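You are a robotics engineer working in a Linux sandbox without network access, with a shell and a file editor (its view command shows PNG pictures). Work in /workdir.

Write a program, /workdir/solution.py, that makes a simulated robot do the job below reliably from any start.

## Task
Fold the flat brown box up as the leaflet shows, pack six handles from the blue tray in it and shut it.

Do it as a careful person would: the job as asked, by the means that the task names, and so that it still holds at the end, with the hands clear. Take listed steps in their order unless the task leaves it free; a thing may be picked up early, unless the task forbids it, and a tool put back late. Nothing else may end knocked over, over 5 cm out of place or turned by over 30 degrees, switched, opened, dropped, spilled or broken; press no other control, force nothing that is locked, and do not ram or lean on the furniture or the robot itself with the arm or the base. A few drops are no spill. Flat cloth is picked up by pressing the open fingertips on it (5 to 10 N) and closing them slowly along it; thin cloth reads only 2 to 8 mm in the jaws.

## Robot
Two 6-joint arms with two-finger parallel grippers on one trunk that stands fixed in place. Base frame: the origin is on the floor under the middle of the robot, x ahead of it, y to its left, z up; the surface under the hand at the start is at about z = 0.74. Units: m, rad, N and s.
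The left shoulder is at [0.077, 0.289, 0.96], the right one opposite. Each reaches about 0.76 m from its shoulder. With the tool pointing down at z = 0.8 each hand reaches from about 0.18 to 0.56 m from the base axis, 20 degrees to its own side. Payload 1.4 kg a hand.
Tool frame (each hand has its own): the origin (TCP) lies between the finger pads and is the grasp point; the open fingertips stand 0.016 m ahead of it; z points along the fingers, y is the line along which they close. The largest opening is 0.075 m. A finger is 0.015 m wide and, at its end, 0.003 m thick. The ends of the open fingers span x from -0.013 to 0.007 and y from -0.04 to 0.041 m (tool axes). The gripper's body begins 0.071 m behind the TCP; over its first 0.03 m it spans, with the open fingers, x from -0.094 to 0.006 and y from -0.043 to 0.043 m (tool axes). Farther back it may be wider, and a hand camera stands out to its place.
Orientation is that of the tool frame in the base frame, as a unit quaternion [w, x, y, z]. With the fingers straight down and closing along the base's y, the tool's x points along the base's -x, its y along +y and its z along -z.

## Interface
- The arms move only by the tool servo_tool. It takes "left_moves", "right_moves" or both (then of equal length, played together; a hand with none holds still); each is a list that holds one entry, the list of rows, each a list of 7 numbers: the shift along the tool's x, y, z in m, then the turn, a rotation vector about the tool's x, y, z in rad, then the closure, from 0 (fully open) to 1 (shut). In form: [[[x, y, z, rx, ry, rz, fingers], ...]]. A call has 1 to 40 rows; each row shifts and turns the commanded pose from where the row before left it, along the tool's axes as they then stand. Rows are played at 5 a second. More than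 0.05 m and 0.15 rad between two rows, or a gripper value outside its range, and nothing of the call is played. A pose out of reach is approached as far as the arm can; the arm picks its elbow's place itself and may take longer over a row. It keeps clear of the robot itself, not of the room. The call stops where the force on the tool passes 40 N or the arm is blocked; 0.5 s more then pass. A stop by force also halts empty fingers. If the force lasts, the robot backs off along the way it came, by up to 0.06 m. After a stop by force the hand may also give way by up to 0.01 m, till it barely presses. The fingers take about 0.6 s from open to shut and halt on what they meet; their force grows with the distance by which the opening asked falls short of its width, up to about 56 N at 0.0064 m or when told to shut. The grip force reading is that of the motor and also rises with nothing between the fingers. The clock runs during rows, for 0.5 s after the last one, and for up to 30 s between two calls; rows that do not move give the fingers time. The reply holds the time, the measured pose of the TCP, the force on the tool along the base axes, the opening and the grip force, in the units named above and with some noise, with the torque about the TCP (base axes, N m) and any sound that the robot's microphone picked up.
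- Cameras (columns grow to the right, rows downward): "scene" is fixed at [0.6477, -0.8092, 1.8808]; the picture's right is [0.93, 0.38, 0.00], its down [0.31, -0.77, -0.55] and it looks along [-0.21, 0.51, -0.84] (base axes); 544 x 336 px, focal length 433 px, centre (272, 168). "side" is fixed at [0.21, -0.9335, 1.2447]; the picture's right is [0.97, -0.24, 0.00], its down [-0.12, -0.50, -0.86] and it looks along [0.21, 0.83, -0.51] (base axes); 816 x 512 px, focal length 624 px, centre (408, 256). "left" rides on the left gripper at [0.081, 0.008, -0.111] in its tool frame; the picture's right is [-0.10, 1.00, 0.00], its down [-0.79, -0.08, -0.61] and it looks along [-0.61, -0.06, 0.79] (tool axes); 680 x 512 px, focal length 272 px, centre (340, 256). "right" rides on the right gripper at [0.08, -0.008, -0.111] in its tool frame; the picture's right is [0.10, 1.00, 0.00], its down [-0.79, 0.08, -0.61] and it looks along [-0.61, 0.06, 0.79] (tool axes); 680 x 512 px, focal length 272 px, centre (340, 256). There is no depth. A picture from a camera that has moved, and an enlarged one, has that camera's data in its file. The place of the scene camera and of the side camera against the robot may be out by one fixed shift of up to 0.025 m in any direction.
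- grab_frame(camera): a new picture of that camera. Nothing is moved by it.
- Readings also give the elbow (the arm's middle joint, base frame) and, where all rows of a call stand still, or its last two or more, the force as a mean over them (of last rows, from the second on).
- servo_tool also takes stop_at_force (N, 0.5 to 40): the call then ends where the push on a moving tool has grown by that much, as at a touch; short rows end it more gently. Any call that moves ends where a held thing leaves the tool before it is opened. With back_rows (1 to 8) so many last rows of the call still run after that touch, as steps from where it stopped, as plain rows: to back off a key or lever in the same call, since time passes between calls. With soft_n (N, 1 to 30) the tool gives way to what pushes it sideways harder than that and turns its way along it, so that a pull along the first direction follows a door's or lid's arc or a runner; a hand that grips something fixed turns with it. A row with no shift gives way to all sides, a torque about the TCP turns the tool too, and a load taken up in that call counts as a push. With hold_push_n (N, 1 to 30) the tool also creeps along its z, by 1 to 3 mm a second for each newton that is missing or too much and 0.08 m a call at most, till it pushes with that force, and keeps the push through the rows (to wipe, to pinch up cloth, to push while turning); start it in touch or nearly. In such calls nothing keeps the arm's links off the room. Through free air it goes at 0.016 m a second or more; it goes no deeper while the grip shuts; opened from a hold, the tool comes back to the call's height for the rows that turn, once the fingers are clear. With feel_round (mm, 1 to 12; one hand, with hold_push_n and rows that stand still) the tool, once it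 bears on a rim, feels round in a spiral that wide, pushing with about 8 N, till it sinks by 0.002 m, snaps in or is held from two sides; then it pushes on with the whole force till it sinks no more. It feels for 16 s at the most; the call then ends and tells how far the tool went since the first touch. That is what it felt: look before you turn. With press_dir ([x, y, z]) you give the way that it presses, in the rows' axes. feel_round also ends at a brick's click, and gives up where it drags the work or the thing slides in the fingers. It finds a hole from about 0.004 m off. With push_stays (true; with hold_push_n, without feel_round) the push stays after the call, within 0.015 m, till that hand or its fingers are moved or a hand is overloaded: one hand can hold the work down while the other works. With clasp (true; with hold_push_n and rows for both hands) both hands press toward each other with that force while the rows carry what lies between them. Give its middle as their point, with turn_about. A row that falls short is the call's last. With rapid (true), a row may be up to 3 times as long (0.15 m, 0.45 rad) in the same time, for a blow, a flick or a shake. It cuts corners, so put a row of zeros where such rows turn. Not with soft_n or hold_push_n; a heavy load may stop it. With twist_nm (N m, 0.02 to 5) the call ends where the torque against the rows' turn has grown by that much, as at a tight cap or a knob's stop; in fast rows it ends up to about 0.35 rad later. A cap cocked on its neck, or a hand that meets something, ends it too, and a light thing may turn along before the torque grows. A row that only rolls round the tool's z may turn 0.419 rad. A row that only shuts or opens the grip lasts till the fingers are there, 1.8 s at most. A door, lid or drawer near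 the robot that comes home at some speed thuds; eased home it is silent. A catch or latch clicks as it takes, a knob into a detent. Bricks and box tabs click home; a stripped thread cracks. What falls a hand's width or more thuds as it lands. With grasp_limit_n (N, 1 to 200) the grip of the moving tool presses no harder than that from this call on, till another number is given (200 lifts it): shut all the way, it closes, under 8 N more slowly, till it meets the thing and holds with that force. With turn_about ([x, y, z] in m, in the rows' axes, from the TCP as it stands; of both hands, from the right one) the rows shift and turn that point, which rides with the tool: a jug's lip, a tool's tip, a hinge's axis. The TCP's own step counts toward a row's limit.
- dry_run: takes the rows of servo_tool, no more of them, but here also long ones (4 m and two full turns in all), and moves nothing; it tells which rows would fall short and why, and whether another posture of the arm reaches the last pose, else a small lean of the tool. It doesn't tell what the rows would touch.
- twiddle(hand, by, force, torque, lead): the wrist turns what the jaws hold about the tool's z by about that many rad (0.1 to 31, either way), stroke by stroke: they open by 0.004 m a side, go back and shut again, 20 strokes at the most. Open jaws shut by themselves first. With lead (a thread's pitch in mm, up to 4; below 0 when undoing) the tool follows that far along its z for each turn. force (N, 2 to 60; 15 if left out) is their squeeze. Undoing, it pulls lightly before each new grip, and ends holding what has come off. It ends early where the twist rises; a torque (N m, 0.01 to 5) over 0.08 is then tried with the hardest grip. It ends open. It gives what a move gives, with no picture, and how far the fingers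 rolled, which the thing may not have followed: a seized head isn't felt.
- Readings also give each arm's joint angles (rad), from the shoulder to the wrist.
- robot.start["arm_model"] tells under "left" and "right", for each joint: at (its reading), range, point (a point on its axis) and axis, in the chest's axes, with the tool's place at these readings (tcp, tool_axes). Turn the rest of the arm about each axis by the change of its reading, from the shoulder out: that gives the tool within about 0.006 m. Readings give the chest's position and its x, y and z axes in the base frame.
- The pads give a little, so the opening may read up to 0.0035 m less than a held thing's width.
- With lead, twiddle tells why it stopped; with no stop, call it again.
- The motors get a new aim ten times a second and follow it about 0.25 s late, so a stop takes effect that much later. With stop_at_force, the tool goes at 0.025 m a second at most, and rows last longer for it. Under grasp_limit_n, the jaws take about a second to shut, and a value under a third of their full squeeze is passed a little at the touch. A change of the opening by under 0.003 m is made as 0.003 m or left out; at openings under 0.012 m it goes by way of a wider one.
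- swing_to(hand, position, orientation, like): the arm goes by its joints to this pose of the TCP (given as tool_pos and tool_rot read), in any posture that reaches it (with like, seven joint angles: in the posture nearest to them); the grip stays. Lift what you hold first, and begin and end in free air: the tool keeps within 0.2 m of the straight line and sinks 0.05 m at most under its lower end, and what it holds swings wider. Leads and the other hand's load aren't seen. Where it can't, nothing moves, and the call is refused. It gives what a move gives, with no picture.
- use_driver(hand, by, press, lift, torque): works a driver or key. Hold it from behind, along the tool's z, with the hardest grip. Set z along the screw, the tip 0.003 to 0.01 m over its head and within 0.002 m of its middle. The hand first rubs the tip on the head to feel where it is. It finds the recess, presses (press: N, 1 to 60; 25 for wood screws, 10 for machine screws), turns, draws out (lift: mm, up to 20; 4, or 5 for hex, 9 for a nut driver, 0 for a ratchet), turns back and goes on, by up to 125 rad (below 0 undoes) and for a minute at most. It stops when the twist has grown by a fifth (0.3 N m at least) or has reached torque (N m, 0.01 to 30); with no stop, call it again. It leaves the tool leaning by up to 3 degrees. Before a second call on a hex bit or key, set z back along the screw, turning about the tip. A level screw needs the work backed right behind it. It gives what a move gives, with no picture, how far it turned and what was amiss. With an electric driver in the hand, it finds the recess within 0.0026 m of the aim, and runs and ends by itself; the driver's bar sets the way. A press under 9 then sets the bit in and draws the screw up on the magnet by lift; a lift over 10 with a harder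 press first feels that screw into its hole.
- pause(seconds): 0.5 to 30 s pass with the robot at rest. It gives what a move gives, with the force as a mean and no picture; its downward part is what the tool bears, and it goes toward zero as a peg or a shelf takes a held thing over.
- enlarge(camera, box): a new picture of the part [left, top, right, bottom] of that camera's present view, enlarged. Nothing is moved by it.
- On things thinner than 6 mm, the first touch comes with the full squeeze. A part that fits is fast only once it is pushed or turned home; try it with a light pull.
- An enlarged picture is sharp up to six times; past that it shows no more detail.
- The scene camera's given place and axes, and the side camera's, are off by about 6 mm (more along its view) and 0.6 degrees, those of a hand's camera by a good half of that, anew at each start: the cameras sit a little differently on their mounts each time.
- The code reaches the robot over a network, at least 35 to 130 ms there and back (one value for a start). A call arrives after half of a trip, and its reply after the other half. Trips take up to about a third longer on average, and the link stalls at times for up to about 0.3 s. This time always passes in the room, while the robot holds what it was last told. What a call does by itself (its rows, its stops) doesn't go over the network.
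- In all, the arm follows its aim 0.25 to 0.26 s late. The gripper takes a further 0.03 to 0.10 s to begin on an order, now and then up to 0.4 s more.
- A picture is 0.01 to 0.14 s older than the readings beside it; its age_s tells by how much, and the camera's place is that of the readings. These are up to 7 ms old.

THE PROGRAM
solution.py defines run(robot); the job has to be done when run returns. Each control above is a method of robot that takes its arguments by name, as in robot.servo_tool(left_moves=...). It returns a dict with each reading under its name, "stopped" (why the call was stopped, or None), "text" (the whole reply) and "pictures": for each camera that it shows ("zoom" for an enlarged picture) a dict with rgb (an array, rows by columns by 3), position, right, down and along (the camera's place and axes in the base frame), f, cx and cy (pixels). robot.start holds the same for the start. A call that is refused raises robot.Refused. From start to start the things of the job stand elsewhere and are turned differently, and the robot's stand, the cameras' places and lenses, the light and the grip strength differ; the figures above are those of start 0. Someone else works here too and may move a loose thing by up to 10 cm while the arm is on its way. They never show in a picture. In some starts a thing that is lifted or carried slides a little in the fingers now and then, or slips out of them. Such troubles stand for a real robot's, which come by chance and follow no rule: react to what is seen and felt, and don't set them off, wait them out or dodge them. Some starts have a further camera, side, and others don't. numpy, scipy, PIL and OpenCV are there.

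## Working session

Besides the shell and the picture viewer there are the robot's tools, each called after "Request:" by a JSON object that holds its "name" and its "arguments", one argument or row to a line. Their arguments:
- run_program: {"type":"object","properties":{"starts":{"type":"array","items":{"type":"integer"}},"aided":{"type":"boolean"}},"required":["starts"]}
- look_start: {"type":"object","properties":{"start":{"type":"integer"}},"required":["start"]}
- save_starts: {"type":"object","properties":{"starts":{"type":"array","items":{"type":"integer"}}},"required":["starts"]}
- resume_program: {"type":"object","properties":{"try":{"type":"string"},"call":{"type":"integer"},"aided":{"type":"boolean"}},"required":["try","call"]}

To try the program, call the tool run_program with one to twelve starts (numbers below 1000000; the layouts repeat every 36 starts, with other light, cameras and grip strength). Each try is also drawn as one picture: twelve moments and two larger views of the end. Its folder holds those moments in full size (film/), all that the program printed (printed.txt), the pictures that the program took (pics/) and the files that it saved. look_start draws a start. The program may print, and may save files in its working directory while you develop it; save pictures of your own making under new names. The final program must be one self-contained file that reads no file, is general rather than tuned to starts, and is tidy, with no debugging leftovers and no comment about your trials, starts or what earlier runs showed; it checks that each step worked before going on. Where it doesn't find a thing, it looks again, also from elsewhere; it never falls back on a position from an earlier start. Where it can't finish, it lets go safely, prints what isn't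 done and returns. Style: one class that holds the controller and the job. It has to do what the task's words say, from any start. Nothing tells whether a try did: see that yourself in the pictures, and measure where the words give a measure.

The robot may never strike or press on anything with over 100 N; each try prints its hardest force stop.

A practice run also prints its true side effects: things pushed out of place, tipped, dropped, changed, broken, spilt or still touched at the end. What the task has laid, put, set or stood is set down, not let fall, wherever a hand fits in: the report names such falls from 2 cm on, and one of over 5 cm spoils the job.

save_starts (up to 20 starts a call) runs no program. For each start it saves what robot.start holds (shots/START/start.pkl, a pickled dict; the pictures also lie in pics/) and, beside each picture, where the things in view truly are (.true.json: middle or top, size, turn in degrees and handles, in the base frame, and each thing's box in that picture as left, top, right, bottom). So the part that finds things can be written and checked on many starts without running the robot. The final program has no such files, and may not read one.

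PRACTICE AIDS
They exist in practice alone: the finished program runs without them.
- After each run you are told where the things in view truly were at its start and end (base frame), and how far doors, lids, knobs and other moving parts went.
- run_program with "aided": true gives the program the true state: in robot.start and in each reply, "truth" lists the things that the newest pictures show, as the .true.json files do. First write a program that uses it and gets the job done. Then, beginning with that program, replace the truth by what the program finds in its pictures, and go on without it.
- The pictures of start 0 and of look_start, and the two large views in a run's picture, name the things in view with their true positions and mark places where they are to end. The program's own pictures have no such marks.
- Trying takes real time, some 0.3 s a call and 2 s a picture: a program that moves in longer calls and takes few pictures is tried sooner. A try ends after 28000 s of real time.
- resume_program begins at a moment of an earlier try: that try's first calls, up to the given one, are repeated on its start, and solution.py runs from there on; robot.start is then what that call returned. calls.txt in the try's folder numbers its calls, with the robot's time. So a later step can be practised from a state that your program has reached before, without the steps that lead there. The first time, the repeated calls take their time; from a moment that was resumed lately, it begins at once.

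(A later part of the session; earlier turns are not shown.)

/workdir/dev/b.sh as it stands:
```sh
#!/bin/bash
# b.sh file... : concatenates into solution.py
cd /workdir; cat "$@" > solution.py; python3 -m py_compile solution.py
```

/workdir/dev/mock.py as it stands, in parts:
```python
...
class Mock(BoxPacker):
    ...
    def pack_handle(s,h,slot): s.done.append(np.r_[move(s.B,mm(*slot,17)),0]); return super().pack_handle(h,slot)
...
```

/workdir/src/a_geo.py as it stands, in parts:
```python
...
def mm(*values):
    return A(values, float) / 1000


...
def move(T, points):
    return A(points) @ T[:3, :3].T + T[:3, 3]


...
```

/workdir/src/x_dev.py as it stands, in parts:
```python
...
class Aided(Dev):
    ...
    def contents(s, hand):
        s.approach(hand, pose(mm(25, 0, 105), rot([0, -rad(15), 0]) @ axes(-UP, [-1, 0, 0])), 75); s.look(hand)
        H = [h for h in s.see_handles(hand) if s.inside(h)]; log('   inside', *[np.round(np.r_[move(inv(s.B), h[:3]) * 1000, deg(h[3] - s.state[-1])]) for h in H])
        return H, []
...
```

```bash
cd /workdir; cat src/d_job.py
```

```text
    # ------------------------------------------------------------ where the fingers go

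    @staticmethod
    def crease(name, along=0.0):
        """A frame on the table under a panel's crease, with x pointing out over the panel."""
        panel = PANELS[name]
        return pose(panel['point'] * [1, 1, 0], rot(UP * panel['way'])) @ pose(mm(0, along, 0))

    def fingers_at(self, name, stance, x, z, roll, width=0):
        """Puts the inner fingertip at (x, z) in a crease's frame, and the outer one roll degrees above it.

        A stance is a place along the crease, the side that the hand faces and its lean along the crease.
        Gives the tip pose, the inner fingertip's place and the opening.
        """
        (along, side, lean), R = stance, rot([0, -rad(roll), 0])
        crease = self.crease(name, along)
        middle = mm(x, 0, z + 6 * abs(np.sin(rad(lean)))) + R @ mm(width / 2, 0, 0)
        return crease @ pose(middle, R @ rot([rad(lean), 0, 0]) @ axes(-UP, [0, side, 0])), move(crease, mm(x, 0, z)), width

    def reach(self, hand, name, spots, leans, keys):
        """The stances at a crease in which a hand may go through the keys (x, z, roll and perhaps the opening)."""
        return Reach(hand, list(itertools.product(spots, (1, -1), leans)),
                     lambda stance: [self.fingers_at(name, stance, *key)[0] for key in keys],
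                     lambda stance: abs(stance[2]) / 150 + abs(stance[0] - spots[0]) / 1000)

    def press_on(self, hand, tip, force):
        """Comes down slowly on something from just above it, and pushes with a force (box frame)."""
        self.go(hand, *[self.aim(hand, raised(tip, z)) for z in (10, 6, 3, 0, -3, -6)],
                *[self.aim(hand, tip, A(force) * share) for share in (0.45, 0.75, 1, 1)])

    # ------------------------------------------------------------ holding and moving the box

    def pin_reach(self, spots):
        def tip(option):
            spot, lean, heading = option
            R = axes([-np.tan(rad(lean[0])), -np.tan(rad(lean[1])), -1], [np.cos(rad(heading)), np.sin(rad(heading)), 0])
            return pose(mm(*spot, 2.8 + 6 * abs(R[2, 0]) + 2.6 * abs(R[2, 1])), R)

        return Reach('left', list(itertools.product(spots, ((0, 20), (0, 33), (-18, 30)), (90, 135, 180))),
                     lambda option: [tip(option), raised(tip(option), 50)], lambda option: norm(option[1]) / 300)

    def hold_reach(self, hand, walls, spots, leans, places=()):
        def tip(option):
            angle, middle = self.angles[option[0]], -3.4 if option[0] == 'front' else 0
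            return self.fingers_at(option[0], option[1:], middle + 21 * np.cos(rad(angle)), 21, angle - 90)[0]

        return Reach(hand, list(itertools.product(walls, spots, (1, -1), leans)),
                     lambda option: [tip(option), raised(tip(option), 45)]
                     + [inv(self.B) @ place_pose(place) @ tip(option) for place in places],
                     lambda option: abs(option[3]) / 200 + abs(option[1] - spots[0]) / 500)

    def hold(self, reach, avoid=()):
        """Takes a wall between the fingers."""
        hand, walls = reach.hand, {option[0] for option in reach.options}
        option = self.choose(reach, walls | ({'rim', 'inner', 'far front ear', 'near front ear'} if 'front' in walls else set()), avoid, 2)
        self.approach(hand, raised(reach.poses(option)[0], 55), 36)
        self.look(hand, [option[0]])
        self.settle(hand, reach.poses(option)[0])
        self.grip(hand, 0, grasp_limit_n=50)
        self.note('hold', hand)
        if not 1 < self.gap(hand) < 12:
            raise Lost
        self.angles[option[0]] = 90
        self.grasp[hand] = reach.poses(option)[0]
        self.go(hand, self.aim(hand, self.grasp[hand]), rest=1)

    def let_go(self, hand):
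        self.go(hand, self.aim(hand, self.tip(hand)))
        self.grip(hand, 30)
        self.lift_off(hand, 55)
        self.grasp.pop(hand, None)
        self.doubt(3, 1.5)

    def carry(self, place):
        """Draws the box over the table to another place: by a side wall, or else under two fingertips."""
        start, walls = self.state[-3:].copy(), [name for name in ('far side', 'near side') if self.angles[name] > 80]
        count = int(norm((place - start) * [1, 1, 0.2]) / 0.01) + 1
        steps = [start + (place - start) * k / count for k in range(count + 1)]
        if walls:
            self.hold(self.hold_reach('right', walls, (0, 20, -20), (0, -8, 8), [place]))
            grasp, force = self.grasp['right'], np.zeros(3)
        else:
            tip = lambda option: pose(mm(0, -35, 2.8), rot([0, -rad(option[1]), 0]) @ axes(-UP, [option[0], 0, 0]))
            grasp = tip(self.choose(Reach('right', list(itertools.product((-1, 1), (0, 12, 24))),
                                          lambda option: [tip(option), inv(self.B) @ place_pose(place) @ tip(option)],
                                          lambda option: option[1] / 200)))
            force = A([0, 0, -8.0])
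            self.approach('right', raised(grasp, 50), FULL_WIDTH)
            self.look('right')
            self.settle('right', raised(grasp, 10))
            self.press_on('right', grasp, force)
            force[:2] = 3 * self.B[:2, :2].T @ (place - start)[:2] / max(norm((place - start)[:2]), 0.02)
        self.go('right', *[self.aim('right', inv(self.B) @ place_pose(step) @ grasp, force) for step in steps], rest=1)
        self.state[-3:] = place
        if walls:
            self.settle('right', grasp)
        B = self.B @ self.tip('right') @ inv(grasp)
        self.state[-3:] = *(self.B @ self.tip('right'))[:2, 3] - B[:2, :2] @ grasp[:2, 3], np.arctan2(B[1, 0], B[0, 0])
        if walls:
            self.let_go('right')
        else:
            self.lift_off('right', 70)
        self.doubt(6, 3)
        self.look('right', rough=True)
        self.note('off', 'right', 'carried', np.round(self.state[-3:] * [1000, 1000, 57.3]))

    # ------------------------------------------------------------ flaps that lie on the table

    def stroke_reach(self, name):
        length, spread = FLAPS[name]
        return self.reach('right', name, (0, -spread, spread), (0, -10, 10, -20, 20),
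                          ((-18, 40, -2, 72), (-18, 3, -2, 72), (-length, 3, 35, 55), (-length, 3, 32, 30)))

    def stroke(self, name, limit=167, later=()):
        """One finger holds the card down inside the crease, while the other one lifts the flap and folds it over."""
        hand, length, reach = 'right', FLAPS[name][0], self.stroke_reach(name)
        self.arrange([reach], later, [move(self.crease(name, along), mm(-12, 0, 0))[:2] * 1000 for along in (-30, 30)])
        stance, angle = self.choose(reach, [NAMES[k] for k in carried_by(name)]), self.angles[name]
        flat = angle < 7
        roll0, roll1 = (-2, 26) if flat else (-2, 35) if angle < 45 else (10, 32)
        inset = min(length + 5, (FULL_WIDTH - 6 - length * np.cos(rad(angle - roll0))) / np.cos(rad(roll0)))
        inset = min(inset, 18) if flat else inset
        top = min(limit, np.interp(inset - length, [-20, 3], [120, 167]))

        def span(fold, roll):
            """The opening at which the outer finger holds the flap at this angle."""
            fold, roll = rad(fold), rad(roll)
            if fold - roll <= np.pi / 2:
                return inset * np.cos(roll) + length * np.cos(fold - roll) + 1.4 * np.sin(fold - roll)
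            return (inset * np.sin(fold) + 2.8) / np.sin(fold - roll)

        def press(width, roll, force=PRESS, squeeze=0):
            tip, at, _ = self.fingers_at(name, stance, -inset, 2.8, roll, width)
            return self.aim(hand, tip, self.crease(name)[:3, :3] @ [-force / 14, 0, -force], at), width - squeeze

        opening = min(FULL_WIDTH, span(angle, roll0) + 6)
        hover = lambda z: self.fingers_at(name, stance, -inset, z, roll0, opening)[0]
        self.approach(hand, hover(length * np.sin(rad(min(angle, 90))) + 27), opening, TABLE + 0.08)
        self.look(hand, [name])
        self.settle(hand, hover(9))
        self.play(hand, [(self.aim(hand, hover(z)), opening) for z in (6, 3, 0, -3, -5)]
                  + [press(opening, roll0, force) for force in (7, 13, PRESS, PRESS)])
        self.note('planted', hand, name)
        self.play(hand, [press(span(angle, roll0), roll0, squeeze=4)] * 3, grasp_limit_n=12)
        slack = np.clip(self.gap(hand) - span(angle, roll0), -4, 4)
        self.note('shut', hand, name, 'slack %.1f' % slack)
        held = length * np.sin(rad(angle - roll0)) - inset * np.sin(rad(roll0))
        carried = lambda roll: min(top, roll + deg(np.arcsin(min(0.9, (held + inset * np.sin(rad(roll))) / length))))
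        lift = lambda a, b, count: [press(span(carried(roll), roll) + slack, roll, squeeze=3)
                                    for roll in np.linspace(a, b, count + 1)[1:]]
        if flat:
            path = lift(roll0, roll1, 9)
            self.play(hand, path + path[-1:] * 2 + [press(opening, roll, 16) for roll in (20, 14)])
        else:
            self.play(hand, lift(roll0, 18, 6))
            path = lift(18, roll1, 4)
            if angle > 25 and carried(roll1) - roll1 > 48:
                path += [press(span(fold, roll1), roll1, squeeze=2.5) for fold in np.linspace(carried(roll1), top, 8)[1:]]
            back = zip(np.linspace(path[-1][1], opening, 7)[1:], np.linspace(roll1, 14, 6))
            self.play(hand, path + path[-1:] * (20 if top > 150 else 3) + [press(width, roll) for width, roll in back], grasp_limit_n=30)
        self.lift_off(hand, 58)
        self.doubt(3, 1)
        self.look(hand, [name])
        self.note('off', hand, name, 'top %.0f' % top)

    # ------------------------------------------------------------ the ears

    def ear_grasp(self, name, angle, lean, wall_angle=88):
        k, e = np.sign(PANELS[name]['point'][:2])
        M = panel_poses(np.eye(4), dict(self.angles, **{PANELS[name]['parent']: wall_angle, name: angle}))[name]
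        return pose(move(M, mm(k * 108.5, e * 111, 1.4)), M[:3, :3] @ axes([-k, 0, 0], [0, k * e, 0]) @ rot([0, rad(lean), 0]))

    def ear_reach(self, name):
        return Reach('right', (0, -12, 12, -24, 24),
                     lambda lean: [raised(self.ear_grasp(name, self.angles[name], lean), 45)]
                     + [self.ear_grasp(name, angle, lean) for angle in np.linspace(self.angles[name], 155, 5)],
                     lambda lean: abs(lean) / 150)

    def twist_ear(self, name, later):
        """The left hand holds the blank down, while the right one pinches an ear and turns it well past square."""
        wall, reach, pin = PANELS[name]['parent'], self.ear_reach(name), self.pin_reach(((0, 160), (-55, 160), (55, 160)))
        self.arrange([reach, pin], later, [PANELS[name]['point'][:2] * [800, 1000]])
        lean = self.choose(reach, NAMES)
        start = lambda: self.ear_grasp(name, self.angles[name], lean, self.angles[wall])
        self.approach('right', raised(start(), 55), 36)
        self.look('right', [name, wall])
        weight = pin.poses(self.choose(pin, avoid=reach.poses(lean)))[0]
        self.approach('left', raised(weight, 45), 0)
        self.press_on('left', weight, [0, 0, -12])
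        self.note('pinned', 'left')
        self.settle('right', start())
        self.grip('right', 0, grasp_limit_n=40)
        self.note('pinch', 'right', name)
        twist = lambda a, b, count: [self.aim('right', self.ear_grasp(name, angle, lean), [0, 0, -12]) for angle in np.linspace(a, b, count)]
        if self.gap('right') > 1:
            self.go('right', *twist(self.angles[name], 157, 22))
            self.wait(5)
            self.note('over', 'right', name)
            self.go('right', *twist(157, 90, 9), self.aim('right', self.ear_grasp(name, 90, lean)), rest=1)
            self.angles[name] = 90
        self.grip('right', 25)
        self.lift_off('right', 60)
        self.lift_off('left', 40)
        self.park('left')
        self.doubt(3, 1.5)
        self.look('right', [name, wall])
        self.note('off', 'right', name)

    # ------------------------------------------------------------ the front wall

    def front_reaches(self, keys, leans):
        return [self.reach('left', 'front', (10,), leans, keys), self.hold_reach('right', ('near side', 'far side'), (0, 25, -25), (0, -8, 8))]

    def push_front(self, stance, front, rim, inner, short, roll, force):
        """One step with the shut fingers behind the inner wall."""
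        total = rad(front + rim + inner)
        place = self.fingers_at('front', stance, *behind((48.2, 6.8, 45), (front, rim, inner), short, roll), roll)
        self.follow('left', *place, force * A([0, -np.sin(total), np.cos(total)]))

    def raise_front(self, later):
        """The right hand tips the box, so that the left one gets under the front wall and can stand it up."""
        pushing, holding = self.front_reaches(((115, 8, -42), (87, 7, -42), (0, 73, -36)), (0, -12, 12))
        self.arrange([pushing, holding], later, swept=[(u, 200) for u in (-30, -10, 10)])
        stance = self.choose(pushing, ('front', 'rim', 'inner'), fixed=1)
        at = lambda x, z, roll=-42: self.fingers_at('front', stance, x, z, roll)[0]
        self.hold(holding, pushing.poses(stance))
        self.approach('left', raised(at(115, 8), 40), 0)
        self.look('left')
        self.settle('left', at(115, 8))
        self.go('right', self.aim('right', turn_about(mm(0, -330, 0), [rad(4), 0, 0]) @ self.grasp['right']), rest=1)
        self.go('left', *[self.aim('left', at(x, 7)) for x in (100, 87)])
        self.press_on('right', self.grasp['right'], [0, 0, -19])
        for front in (18, 28, 42, 58, 74, 88):
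            self.push_front(stance, front, 9, 7, np.interp(front, [18, 60], [15, 25]), np.interp(front, [20, 90], [-42, -36]), 1.5)
        self.note('st', 'left')
        self.go('left', *[self.aim('left', at(x, z)) for x, z in ((20, 72), (55, 62), (85, 75), (90, 110))], rest=1)
        self.let_go('right')
        self.angles['front'] = 49
        self.look('left', ['front', 'rim', 'inner'])
        self.note('off', 'left')

    def roll_reaches(self):
        return self.front_reaches(((60, 70, -40), (-15, 73, -36, 40), (-31, 40, -22, 38), (-28, 16, 0, 30), (-8, 15, 0, 10)),
                                  (0, -12, 12, -22, 22))

    def roll_front(self, later):
        """Stands the front wall up, rolls the inner wall over the ears and squeezes its tabs into their slots."""
        rolling, holding = self.roll_reaches()
        self.arrange([rolling, holding], later, swept=[(u, 100) for u in (-30, -10, 10)])
        stance = self.choose(rolling, ('front', 'rim', 'inner', 'far front ear', 'near front ear'))
        jaws = lambda x, z, roll, outer: self.fingers_at('front', stance, x, z, roll, (outer - x) / np.cos(rad(roll)))
        self.hold(holding, rolling.poses(stance))
        front, rim, inner = (self.angles[name] for name in ('front', 'rim', 'inner'))
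        curled = rim + inner > 70
        x, z = behind((48.2, 6.8, 45), (front, rim, inner), 25, -40)
        tip, _, width = jaws(-12, 62, -20, 52) if curled else jaws(x + 14, z - 2, -40, x + 14)
        self.approach('left', pose(mm(0, 0 if curled else 20, 40)) @ tip, width)
        self.look('left')
        self.press_on('right', self.grasp['right'], [0, 0, -19])
        self.settle('left', tip)
        if curled:
            for key, inward in (((-20, 58, -22, 36), 1.5), ((-27, 55, -26, 20), 2.5), ((-31, 52, -29, 9), 3.5)):
                self.follow('left', *jaws(*key), A([0, -inward, -1]), grasp_limit_n=50)
        else:
            for angle in (*np.arange(front + 6, 84, 15), 90):
                self.push_front(stance, angle, max(rim, 9), max(inner, 7), 25, np.interp(angle, [20, 90], [-42, -36]), 1.5)
            for _ in range(2):
                self.push_front(stance, 90, max(rim, 25), max(inner, 10), 23, -36, 5.5)
        for x, z, roll, outer, inward, down in ROLL_OVER[4 * curled:]:
            self.follow('left', *jaws(x, z, roll, outer), A([0, -inward, -down]), 7, grasp_limit_n=50)
        self.note('st', 'left')
        self.follow('left', *jaws(-18.6, 15, 0, 1.4), A([0, -5, -3]), 3, grasp_limit_n=50)
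        for width in (15, 12, 9, 13, 8):
            self.grip('left', width, grasp_limit_n=200)
            self.note('clamp', 'left', width)
        self.note('st', 'left')
        self.let_go('left')
        self.let_go('right')
        self.angles.update(front=90, rim=87, inner=93)
        self.look('left', ['front', 'rim', 'inner'])
        self.note('off', 'left')

    # ------------------------------------------------------------ the lid

    def push_lid(self, stance, length, back, lid, short, roll, force):
        """One step with the shut fingers behind the lid, short of a point that lies this far along it."""
        if np.isscalar(force):
            force = force * A([0, np.sin(rad(back + lid)), np.cos(rad(back + lid))])
        self.follow('right', *self.fingers_at('back', stance, *behind((48.2, length), (back, lid), short, roll), roll), A(force))

    def lid_reaches(self):
        return [self.reach('right', 'back', (0,), (0, -12, 12), ((220, 8, -42), (85, 110, -62), (55, 30, -62), (2, 42, -42), (-45, 52, -42))),
                self.hold_reach('left', ('front',), (0,), (0, -12, 12))]

    def raise_lid(self, later):
        """The left hand tips the box, so that the right one gets under the lid and can fold it up with the back wall."""
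        pushing, holding = self.lid_reaches()
        self.arrange([pushing, holding], later, swept=[(0, -305), (0, 95)])
        stance = self.choose(pushing, [NAMES[k] for k in carried_by('back')], fixed=1)
        at = lambda x, z, roll=-42: self.fingers_at('back', stance, x, z, roll)
        self.approach('right', raised(at(220, 8)[0], 50), 0)
        self.look('right')
        self.hold(holding)
        self.settle('right', at(220, 8)[0])
        self.go('left', self.aim('left', raised(turn_about(mm(0, 78, 0), [-rad(7), 0, 0]) @ self.grasp['left'], 1)), rest=1)
        self.go('right', *[self.aim('right', at(x, 7)[0]) for x in (205, 190, 174)])
        self.press_on('left', self.grasp['left'], [0, -2, -18])
        for step in ((8, 8, 20, -42, 1), (14, 14, 24, -46, 1), (18, 24, 30, -52, 1), (20, 36, 36, -58, 1), (22, 48, 44, -62, 1),
                     (20, 54, 65, -62, 1), (18, 56, 85, -62, 1.8), (16, 56, 105, -62, 2.5), (16, 52, 124, -62, 3)):
            self.push_lid(stance, 143.7, *step)
        self.note('st', 'right')
        for x, z, roll, inward, up in ((47, 34, -60, 3, 1.5), (40, 38, -58, 4, 1.5), (31, 40, -54, 4.5, 1), (21, 40, -50, 5, 0.5),
                                       (11, 39, -46, 5, 0), (1, 38, -42, 5, 0), (1, 38, -42, 5, 0)):
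            self.follow('right', *at(x, z, roll), A([0, inward, up]))
        self.note('st', 'right')
        self.go('right', *[self.aim('right', at(x, z, -50)[0]) for x, z in ((20, 40), (55, 42), (110, 60), (170, 90), (215, 120))])
        self.let_go('left')
        self.angles.update(back=38, lid=10)
        self.look('left', ['back', 'lid'])
        self.park('right')
        self.note('off', 'left')

    def shut_reaches(self):
        return [self.reach('right', 'back', (0,), (0, -12, 12), ((190, 90, -62), (70, 45, -62), (2, 92, -45), (-45, 52, -42))),
                self.reach('left', 'front', (0,), (0, -12, 12, -22, 22), ((-5, 53, -42), (24, 57, -20), (-12, 57, -20), (-28, 51, -25)))]

    def shut_lid(self):
        """The right hand folds the lid down, while the left one holds the box and then tucks the flap in."""
        pushing, tucking = self.shut_reaches()
        self.arrange([pushing, tucking])
        stance = self.choose(pushing, [NAMES[k] for k in carried_by('back')], fixed=1)
        side = self.choose(tucking, NAMES, pushing.poses(stance))
        rim = lambda x, z, roll: self.fingers_at('front', side, x, z, roll)
        behind_lid = lambda x, z: self.aim('right', self.fingers_at('back', stance, x, z, -62)[0])
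        self.approach('left', raised(rim(-4, 53, -42)[0], 45), 0)
        self.look('left')
        self.settle('left', rim(-4, 62, -42)[0])
        self.press_on('left', rim(-4, 53, -42)[0], [0, 0, -14])
        self.note('pinned', 'left')
        back, lid = self.angles['back'], self.angles['lid']
        self.approach('right', self.fingers_at('back', stance, 200, 90, -62)[0], 0)
        x, z = behind((48.2, 45), (back, lid), 0, -100)
        self.go('right', behind_lid(x + 70, z - 12), behind_lid(x + 30, z - 10), behind_lid(x + 8, z - 3), rest=1)
        for b, l, force in ((45, 9, 0.7), (57, 11, 1.2), (69, 14, 1.7), (80, 18, 2.2), (88, 24, 2.5), (89, 38, 3), (89, 52, 3.2)):
            if b > back:
                self.push_lid(stance, 45, b, max(l, lid + (b - back) / 4), 0, np.interp(b, [45, 80], [-62, -45]), force)
        for l in (61, 67):
            self.push_lid(stance, 45, 89, l, 0, -42, [0, 1.8, -2.8])
        self.note('st', 'right')
        self.go('left', *[self.aim('left', rim(*key)[0]) for key in ((-2, 57, -42), (28, 58, -42), (28, 58, -20))], rest=1)
        for x, inward in ((14, 1), (3, 2), (-6, 3), (-11, 3.5), (-11, 3.5)):
            self.follow('left', *rim(x, 57, -20), A([0, -inward, 0]), 2)
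            self.push_lid(stance, 45, 89, 68, 0, -42, [0, 1.5 + inward / 2, -3 - inward * 0.7])
            self.note('st', 'left')
        for l, down in ((78, 8), (88, 11)):
            self.push_lid(stance, 45, 90, l, 0, -42, [0, 2, -down])
            self.note('st', 'right')
        self.go('left', *[self.aim('left', rim(*key)[0]) for key in ((0, 60, -20), (20, 70, -25), (15, 110, -25))], rest=1)
        self.push_lid(stance, 45, 90, 90, 0, -42, [0, 0, -8])
        self.note('st', 'right')
        self.go('left', *[self.aim('left', rim(-28, z, -25)[0]) for z in (105, 85, 72)])
        self.press_on('left', rim(-28, 51, -25)[0], [0, 0, -9])
        self.go('right', self.aim('right', raised(self.tip('right'), 8)), self.aim('right', pose(mm(0, -110, 70)) @ self.tip('right')))
        self.lift_off('left', 110)
        self.doubt(5, 2)
        self.angles.update(back=88, lid=90, flap=88)
        self.look('left', ['back', 'lid', 'flap'])
        self.park('right')
        self.note('off', 'left')

    # ------------------------------------------------------------ the handles

    def over_handle(self, centre, heading, pitch):
        """The tip pose (box frame) that holds a handle at this place and heading (base frame)."""
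        R = rot(UP * heading) @ rot([0, -rad(pitch), 0]) @ axes(-UP, [-1, 0, 0])
        return inv(self.B) @ pose(centre, R) @ pose([0, 0, 0.004])

    def pick_reach(self, hand, handle):
        ways = [(handle[3] + np.pi * k, turn, pitch) for k in (-1, 0, 1) for turn in (0, -12, 12) for pitch in (0, 12, 24, 35, 43)]
        tip = lambda way: self.over_handle(handle[:3], way[0] + rad(way[1]), way[2])
        return Reach(hand, ways, lambda way: [tip(way), raised(tip(way), 55)], lambda way: way[2] / 400 + abs(way[1]) / 300)

    def put_reach(self, hand, slot, pitches):
        tip = lambda pitch: self.over_handle(move(self.B, mm(*slot, 17.5)), self.state[-1], pitch)
        return Reach(hand, pitches, lambda pitch: [tip(pitch), raised(tip(pitch), 60)], lambda pitch: abs(pitch - pitches[0]) / 200)

    def pack_handle(self, handle, slot):
        """Takes a handle and lays it down at its place in the box. Gives the hand that did it."""
        pitches = lambda pitch: [pitch] + [p for p in (pitch - 12, pitch + 12) if -1 < p < 37]
        plans = []
        for hand in HANDS:
            reach = self.pick_reach(hand, handle)
            for pitch in (0, 12, 24, 35, 43):
                take = self.rate(reach._replace(options=[way for way in reach.options if way[2] == pitch]))
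                put = self.rate(self.put_reach(hand, slot, pitches(pitch)))
                plans.append((take[0] + put[0] + 0.03 * (hand == 'left'), hand, take[1], put[1], take[2:], put[2:]))
        _, hand, way, pitch, *rooms = max(plans, key=lambda plan: plan[0])
        self.note('plan', None, hand, np.round(handle, 3), slot, way[1:], pitch, np.round(rooms, 3).ravel())
        self.park(HANDS[hand == 'left'])
        grasp = lambda: self.over_handle(handle[:3], way[0] + rad(way[1]), way[2])
        self.approach(hand, raised(grasp(), 55) @ pose(mm(0, 0, -15)), 60)
        near = [found for found in self.see_handles(hand) if norm(found[:2] - handle[:2]) < 0.03]
        if not near:
            return hand
        turn = (near[0][3] - handle[3] + np.pi / 2) % np.pi - np.pi / 2
        handle, way = near[0], (way[0] + turn, *way[1:])
        inside = (abs(move(inv(self.B), handle[:3])[:2]) < [0.085, 0.075]).all()
        self.grip(hand, 38 if inside else 56)
        self.settle(hand, raised(grasp(), 26))
        self.settle(hand, grasp())
        self.grip(hand, 0, grasp_limit_n=25)
        self.note('took', hand)
        holding = lambda: 22 < self.gap(hand) < 33
        if holding():
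            lay = self.put_reach(hand, slot, [pitch]).poses
            self.lift_off(hand, 30)
            self.approach(hand, lay(pitch)[1], 0, TABLE + 0.085)
            self.look(hand)
        if holding():
            self.settle(hand, raised(lay(pitch)[0], 34))
            self.go(hand, *[self.aim(hand, raised(lay(pitch)[0], z)) for z in (24, 15, 8, 4, 0, -3)], rest=1)
            self.note('put', hand)
        self.grip(hand, 34, rest=1)
        self.lift_off(hand, 60)
        return hand

    def pack(self):
        hand, loose = 'left', []
        for _ in range(16):
            stowed, astray = self.contents(hand)
            if len(stowed) >= 6:
                return
            loose = loose or self.search_handles()
            slot = max(SLOTS, key=lambda slot: min([0.028] + [norm(move(self.B, mm(*slot, 0))[:2] - found[:2]) for found in stowed]))
            self.arrange([self.put_reach('left', slot, (0, 12, 24, 35))], self.shut_reaches())
            hand = self.pack_handle(astray[0] if astray else loose.pop(0), slot)
            self.note('save')
        raise Unfinished('not all six handles are in the box')

    # ------------------------------------------------------------ the job

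    def repeat(self, failure, tries, done, step, *arguments):
        """Does a step until it shows as done; where the box is not as expected, lets go and looks for it first."""
        while not done():
            tries -= 1
            if tries < 0:
                raise Unfinished(failure)
            try:
                step(*arguments)
            except Lost:
                self.note('lost', None)
                self.clear()
                self.find_box()
            self.note('save')

    def clear(self):
        """Lets go of the box and takes both hands away."""
        for hand in HANDS:
            if self.tip(hand)[2, 3] < 0.06:
                self.let_go(hand)
        for hand in HANDS:
            self.park(hand)

    def fold(self):
        ears = [side + end for end in (' front ear', ' back ear') for side in ('far', 'near')]
        up = lambda name, angle=UPRIGHT: lambda: self.angles[name] > angle
        for name in ('far side', 'near side'):
            self.repeat('the %s wall does not stay up' % name, 10, up(name), self.stroke, name, 167,
                        [self.stroke_reach('near side')] + [self.ear_reach(ear) for ear in ears])
        for k, name in enumerate(ears):
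            self.repeat('the %s does not stay in' % name, 5, up(name, 87), self.twist_ear, name, [self.ear_reach(ear) for ear in ears[k + 1:]])
        wings = [self.stroke_reach(name) for name in ('far wing', 'near wing')]
        self.repeat('the front wall is not raised', 4, up('front', 30), self.raise_front, self.roll_reaches())
        self.repeat('the front wall is not locked', 5, up('front', 80), self.roll_front, wings + self.lid_reaches())
        self.park('left')
        for name in ('far wing', 'near wing'):
            self.repeat('the %s does not stay up' % name, 10, up(name), self.stroke, name, 167, wings + self.lid_reaches())
        self.repeat('the flap is not creased', 5, up('flap', 42), self.stroke, 'flap', 105, self.lid_reaches())
        self.repeat('the back wall is not raised', 4, up('back', 25), self.raise_lid, self.shut_reaches())

    def shut(self):
        self.repeat('the lid is not shut', 5, lambda: self.angles['back'] + self.angles['lid'] > 173, self.shut_lid)
```

```bash
cd /workdir; cat src/x_dev.py src/e5.py dev/mock.py
```

```text
import os, pickle, builtins, time, traceback
np.set_printoptions(precision=4, suppress=True, linewidth=200)
_log = open('log.txt', 'w')
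def log(*a): builtins.print(*a, file=_log, flush=True)
TN = {'front wall':'front','wall top':'rim','inner wall':'inner','back wall':'back','lid':'lid','lid flap':'flap','left side':'far side','right side':'near side','left front ear':'far front ear','right front ear':'near front ear','left back ear':'far back ear','right back ear':'near back ear','left lid wing':'far wing','right lid wing':'near wing'}
NT = {v: k for k, v in TN.items()}
short = lambda k: ''.join(w[0] for w in k.split()) if ' ' in k else k
class Spy:
    def __init__(s, robot): s.r = robot; s.start = robot.start; s.Refused = robot.Refused; s.things = {}; s.handles = []; s.fresh = set(); s.n = 0; s.take(robot.start)
    def take(s, r):
        for t in r.get('truth') or []: s.things[t['name'].replace('flat brown box', 'B').strip()] = t
        fresh = {t['name'].replace('flat brown box', 'B').strip() for t in r.get('truth') or []}
        if 'B lid' in fresh and 'B back wall' not in fresh and 'B' in s.things and s.things['B']['tilt'] < 2:
            p = move(inv(place_pose(s.place())), s.things['B lid']['pivot'])
            s.things['B back wall'] = dict(now=round(float(deg(np.arctan2(p[2] - 0.0012, -p[1] - 0.0765))), 1))
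        if fresh: s.fresh = fresh
        if r.get('truth'): s.handles = [t for t in r['truth'] if t['name'] == 'handle']
        odd = [l for l in r.get('text','').split('\n') if not l.startswith(('left_','right_','clock','chest')) and 'joints allow' not in l and 'stops so far' not in l and l.strip()]
        if odd and 'left_tool_pos' in r and s.n: log('   NOTE', s.n, ' | '.join(odd)[:170])
        return r
    def __getattr__(s, name):
        def call(**kw):
            r = getattr(s.r, name)(**kw); s.n += 1
            return s.take(r)
        return call
    def angles(s): return {n: s.things.get('B '+k, {}).get('now', 0.) for k, n in TN.items()}
    def place(s): b = s.things['B']; return A([b['centre'][0], b['centre'][1], rad(b['yaw'] % 360 - 180)])
class Dev(BoxPacker):
    shots = (); quiet = (); cam = 'scene'; size = 0.35; dump = True
    def __init__(s, robot):
        spy = Spy(robot); resumed = spy.start.get('clock', 1) > 0
        if 'left_tool_pos' not in spy.start: spy.start = spy.pause(seconds=0.5)
        super().__init__(spy); s.cams = {}; s.shown = {}; s.resumed = resumed; s.t0 = time.time()
        if resumed:
            d = pickle.load(open(open('/workdir/dev/resume.txt').read().strip(), 'rb')); spy.things = d.pop('things') | spy.things; spy.n += d.pop('n')
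            for k, v in d.items(): setattr(s, k, v)
    KEEP = 'command width trim local angles mount state cover grasp extra free table_edge'.split()
    def save(s):
        pickle.dump({k: getattr(s, k) for k in s.KEEP if hasattr(s, k)} | dict(things=s.robot.things, n=s.robot.n), open('ck_%d.pkl' % s.robot.n, 'wb'))
        log('-- ck', s.robot.n, 'real %.0f' % (time.time() - s.t0))
    def see(s, P=(0, 0, 20), size=None, cam=None):
        size, cam = size or s.size, cam or s.cam
        if cam not in s.cams: s.cams[cam] = s.robot.start.get('pictures', {}).get(cam) or s.robot.grab_frame(camera=cam)['pictures'][cam]
        c = s.cams[cam]; P = move(s.B, A(P) / 1000); u, v = pixels(c, camera_pose(c), P); w = size * c['f'] / ((P - c['position']) @ c['along']) / 2
        H, W = c['rgb'].shape[:2]; hh = w * H / W; u = np.clip(u, w, W - w); v = np.clip(v, hh, H - hh)
        s.robot.enlarge(camera=cam, box=[int(b) for b in (u - w, v - hh, u + w, v + hh)])
    def note(s, tag, hand=None, *words):
        if tag == 'save': return s.save()
        if tag == 'survey': cv2.imwrite('map_%d.png' % s.robot.n, np.clip(128 + s.free[::-1, ::-1] * 3000, 0, 255) * (s.free[::-1, ::-1] > 0))
        if tag in s.quiet: return
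        if tag == 'choose' or hand not in HANDS: return log('  ', tag, hand or '', *words)
        if tag in s.shots: s.see(s.tip(hand)[:3, 3] * 1000)
        T = s.tip(hand); w = s.gap(hand); e = T[:3, 1] * w / 2; p = T[:3, 3] * 1000; r = lambda v: ' '.join('%.0f' % a for a in v)
        F = s.B[:3, :3].T @ A(s.reading[hand + '_wrist_force'])
        log('%-7s' % tag, hand[0], '#%d' % s.robot.n, *words, '[%s|%s]' % (r(p - e), r(p + e)) if w > 1 else '[%s]' % r(p), 'F', r(F), 'gap %.1f g %.0f' % (w, s.reading[hand + '_grasp_force']) if w > 1 else '',
            s.truth() if tag in s.shots or tag == 'off' else '')
    def truth(s):
        if 'B' not in s.robot.things: return ''
        p = s.robot.place(); now = s.robot.angles(); old, s.shown = s.shown, {k: v if abs(v - s.shown.get(k, 0)) > 1.5 else s.shown.get(k, 0) for k, v in now.items()}
        return 'box %.0f %.0f %.0f t%.0f ' % (p[0] * 1000, p[1] * 1000, deg(p[2]), s.robot.things['B']['tilt']) + ' '.join('%s=%.0f' % (short(k), v) for k, v in now.items() if abs(v - old.get(k, 0)) > 1.5)
    def record(s, kind, hand, view, **more):
        if s.dump: pickle.dump(dict(kind=kind, hand=hand, picture={k: view[k] for k in 'position right down along f cx cy'.split()}, png=cv2.imencode('.png', view['rgb'])[1], reading={k: v for k, v in s.reading.items() if k not in ('pictures', 'truth')},
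                    mount=s.mount, state=s.state, cover=s.cover, angles=s.angles, things=s.robot.things, fresh=s.robot.fresh, handles=s.robot.handles, **more), open('look_%04d.pkl' % s.robot.n, 'wb'))
def guard(f):
    def run(robot):
        try: f(robot)
        except Unfinished as e: log('UNFINISHED', e)
        except Exception: log(traceback.format_exc())
    return run
class Aided(Dev):
    def look(s, hand, hinges=(), rough=False):
        view = s.picture(hand)
        if 'B' not in s.robot.fresh or any('B ' + NT[h] not in s.robot.fresh for h in hinges):
            fresh = s.robot.fresh; s.robot.grab_frame(camera='scene'); s.robot.fresh |= fresh
        s.record('look', hand, view, hinges=hinges, rough=rough); p = s.robot.place()
        far = norm(p[:2] - s.state[-3:-1])
        if far > 0.012 or abs(p[2] - s.state[-1]) > 0.05: s.doubt(10, 4); log('   jump', np.round((p - s.state[-3:]) * [1000, 1000, 57])); s.state[-3:] = p
        if far > 0.03: raise Lost
        f = s.fit(hand, view, s.state[-3:], s.robot.angles(), {n: 1.0 for n in HINGES}, (30, 20, 12, 8, 5, 3, 3) if rough else (12, 8, 5, 3, 3))
        if f is None or f['share'] < 0.6: log('   BAD LOOK', f and f['share']); s.angles = s.robot.angles(); return
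        s.accept(hand, f)
    def find_box(s):
        s.robot.grab_frame(camera='scene'); s.doubt(5, 2); s.state[-3:] = s.robot.place(); s.angles = s.robot.angles()
        s.approach('right', pose(mm(0, 0, 150), axes(-UP, [-1, 0, 0])), 75); s.look('right', rough=True)
    def known(s): return [A([*t['centre'], rad((t['yaw'] + 180) % 180 - 90)]) for t in s.robot.handles]
    def see_handles(s, hand):
        view = s.picture(hand); s.record('handles', hand, view); off = np.r_[s.state[-3:-1] - s.robot.place()[:2], 0, 0]
        return [h + off for h in s.known()]
    def inside(s, h): return (abs(move(inv(s.B), h[:3])[:2]) < [0.085, 0.075]).all()
    def contents(s, hand):
        s.approach(hand, pose(mm(25, 0, 105), rot([0, -rad(15), 0]) @ axes(-UP, [-1, 0, 0])), 75); s.look(hand)
        H = [h for h in s.see_handles(hand) if s.inside(h)]; log('   inside', *[np.round(np.r_[move(inv(s.B), h[:3]) * 1000, deg(h[3] - s.state[-1])]) for h in H])
        return H, []
    def search_handles(s):
        s.park('right'); s.overlook('left', 0.42, 0.12, 15)
        return sorted([h for h in s.see_handles('left') if not s.inside(h)], key=lambda h: h[0])
    def begin(s):
        s.start_estimate(s.robot.place(), [0.002, 0.002, 0.01]); s.park('left'); s.calibrate(); s.survey(); s.save()
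@guard
def run(robot):
    d = Aided(robot); d.shots = ('st',); d.quiet = ('planted', 'shut')
    if not d.resumed: d.begin()
    d.fold(); d.pack(); d.shut(); d.clear(); d.wait(5); d.see(); log('END', d.truth())
import sys,os,pickle
os.chdir('/tmp'); exec(open('/workdir/solution.py').read())
log=print
L=pickle.load(open('/workdir/dev/lay.pkl','rb'))
class Fake:
    Refused=Exception
    def __init__(s,i): s.start=pickle.load(open('/workdir/shots/%d/start.pkl'%i,'rb')); s.r=dict(s.start,stopped=None,text=''); s.n=s.rows=0; s.low=2.2
    def servo_tool(s,**k):
        s.n+=1
        for h in HANDS:
            for row in k.get(h+'_moves',[[]])[0]:
                w,x,y,z=s.r[h+'_tool_rot']; T=pose(s.r[h+'_tool_pos'],Rotation.from_quat([x,y,z,w]).as_matrix())@pose(row[:3],rot(row[3:6])); s.rows+=1
                assert norm(row[:3])<=.05 and norm(row[3:6])<=.15
                r=posture(h,T)['room']
                if r<-0.1: s.bad=min(getattr(s,'bad',0),r)
                s.r[h+'_tool_pos']=T[:3,3]; s.r[h+'_tool_rot']=np.roll(Rotation.from_matrix(T[:3,:3]).as_quat(),1); s.r[h+'_finger_gap']=max(s.low,75*(1-row[6]))/1000
        return dict(s.r)
    def pause(s,**k): return dict(s.r)
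class Mock(BoxPacker):
    def note(s,tag,hand=None,*w):
        if getattr(s.robot,'bad',0): print('   OUT',s.step,tag,round(s.robot.bad,2)); s.robot.bad=0
        if tag=='choose':
            r,f=float(w[1].split()[1]),float(w[1].split()[3])
            if r<0.14 or f<3 or V: print('  ',s.step,hand,*w)
        elif tag in('arrange','tight'): print('  ',s.step,tag,*w)
        elif tag=='plan' and (V or w[-1][[0,2]].min()<.14 or w[-1][[1,3]].min()<.001): print('  ',*w)
    def repeat(s,f,t,done,step,*a): s.step=step.__name__+' '+str(a[0] if a and isinstance(a[0],str) else ''); super().repeat(f,t,done,step,*a)
    def stroke(s,name,limit,later): super().stroke(name,limit,later); s.angles[name]=min(90 if limit>120 else 55,s.angles[name]+46)
    def look(s,*a,**k): pass
    def survey(s):
        l=s.l; P=MAP[...,:2].astype(np.float32); free=np.ones(MAP.shape[:2],np.uint8); cell=lambda Q: np.int32(((Q[:,:2]-MAP[0,0,:2])/MAP_STEP)[:,::-1])
        cv2.fillConvexPoly(free,cell(l['tray']),0); free[(MAP[...,0]>l['xmax']+0.012)&(MAP[...,1]<0.02)]=0; free[MAP[...,1]<-0.62]=0
        s.table_edge=l['place'][0]-0.14; s.free=(cv2.distanceTransform(free,2,5)-cv2.distanceTransform(1-free,2,5))*MAP_STEP; s.park('left')
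    def see_handles(s,hand): return s.H
    def contents(s,hand): s.step='pack'; s.robot.low=26; return s.done,[]
    def search_handles(s): return sorted(s.H,key=lambda h:h[0])
    def pack_handle(s,h,slot): s.done.append(np.r_[move(s.B,mm(*slot,17)),0]); return super().pack_handle(h,slot)
V=len(sys.argv)>2
for i in eval(sys.argv[1]):
    r=Fake(i); d=Mock(r); d.l=L[i]; d.step='cal'; d.done=[]; d.H=[np.r_[h[:3],rad(h[3]%180-90)] for h in L[i]['H']]; print(i,np.round(L[i]['place']*[1000,1000,57.3]))
    t=time.time(); d.start_estimate(L[i]['place'],[.002,.002,.01]); d.park('left'); d.calibrate(); d.survey(); d.fold(); d.pack(); r.low=2; d.shut(); d.clear(); print('   calls',r.n,'rows',r.rows,'%.0f s'%(time.time()-t),flush=True)
```

```bash
cd /workdir; python3 - <<'E'
import re
p='dev/mock.py'; s=open(p).read()
s=s.replace("def contents(s,hand): s.step='pack'; s.robot.low=26; return s.done,[]","def contents(s,hand): s.step='pack'; return s.done,[]")
s=s.replace("s.done.append(np.r_[move(s.B,mm(*slot,17)),0]); return super().pack_handle(h,slot)","s.done.append(np.r_[move(s.B,mm(*slot,17)),0]); s.robot.low=26; r=super().pack_handle(h,slot); s.robot.low=2.2; return r")
open(p,'w').write(s)
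E
cat src/b.sh; bash src/b.sh x_dev.py e5.py; time python3 dev/mock.py [5] v
```

```text
#!/bin/bash
cd /workdir/src; cat a_geo.py b_vis.py c_ctl.py d_job.py "$@" > ../solution.py; python3 -m py_compile ../solution.py
5 [ 430. -170.    0.]
   stroke far side right (0, 1, 0) room 0.27 free 122
   stroke far side right (0, 1, 0) room 0.27 free 122
   stroke near side right (0, -1, -10) room 0.21 free 47
   stroke near side right (0, -1, -10) room 0.21 free 47
   twist_ear far front ear arrange [ 430. -170.    0.] 0.09 -> [ 400. -210.   10.] 0.27
   twist_ear far front ear right ('far side', 0, 1, 0) room 0.30 free 24
   twist_ear far front ear right 0 room 0.27 free 136
   twist_ear far front ear left ((-55, 160), (-18, 30), 90) room 0.99 free 12
   twist_ear near front ear right 0 room 0.80 free 54
   twist_ear near front ear left ((55, 160), (0, 33), 135) room 0.75 free 13
   twist_ear far back ear right 0 room 0.40 free 139
   twist_ear far back ear left ((0, 160), (0, 20), 90) room 0.76 free 37
   twist_ear near back ear right 0 room 0.77 free 89
   twist_ear near back ear left ((0, 160), (0, 20), 90) room 0.76 free 34
   raise_front  left (10, 1, 0) room 0.79 free 63
   raise_front  right ('near side', 0, 1, 0) room 0.72 free 11
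   roll_front  left (10, -1, -12) room 0.14 free -58
   roll_front  right ('far side', 0, 1, -8) room 0.46 free -1
   roll_front  tight left -2
   stroke far wing right (15, 1, 0) room 0.24 free 67
   stroke far wing right (15, 1, 0) room 0.24 free 67
   stroke near wing right (0, -1, 10) room 0.20 free 51
   stroke near wing right (0, -1, 10) room 0.20 free 51
   stroke flap right (0, -1, 0) room 0.44 free 10
   raise_lid  arrange [ 400. -210.   10.] -0.27 -> [ 380. -140.  -10.] 0.29
   raise_lid  right ('far side', 0, -1, 0) room 0.55 free 21
   raise_lid  right (0, -1, 0) room 0.36 free 35
   raise_lid  left ('front', 0, 1, -12) room 0.29 free 42
   pack arrange [ 380. -140.  -10.] 0.06 -> [ 370. -120.  -15.] 0.29
   pack right ('far side', 0, -1, 0) room 0.52 free 21
   right [0.333 0.162 0.757 0.279] (35, -39) (12, 35) 35 [0.662 0.013 0.713 0.006]
   right [0.348 0.091 0.757 0.105] (35, 35) (0, 12) 12 [0.356 0.047 0.775 0.017]
   right [0.416 0.179 0.757 0.157] (35, -2) (12, 43) 31 [0.41  0.006 0.9   0.013]
   right [0.431 0.109 0.757 0.297] (-35, -39) (0, 24) 24 [0.215 0.073 0.67  0.007]
   right [0.499 0.197 0.757 0.349] (-35, 35) (12, 43) 31 [0.023 0.056 0.881 0.014]
   right [0.514 0.126 0.757 0.175] (-35, -2) (12, 43) 31 [0.313 0.091 0.727 0.008]
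   shut_lid  right (0, -1, 0) room 0.20 free 26
   shut_lid  left (0, 1, 0) room 0.37 free 18
   OUT shut_lid  follow -0.31
   calls 326 rows 1981 9 s
real	0m9.415s
user	0m8.728s
sys	0m0.824s
```

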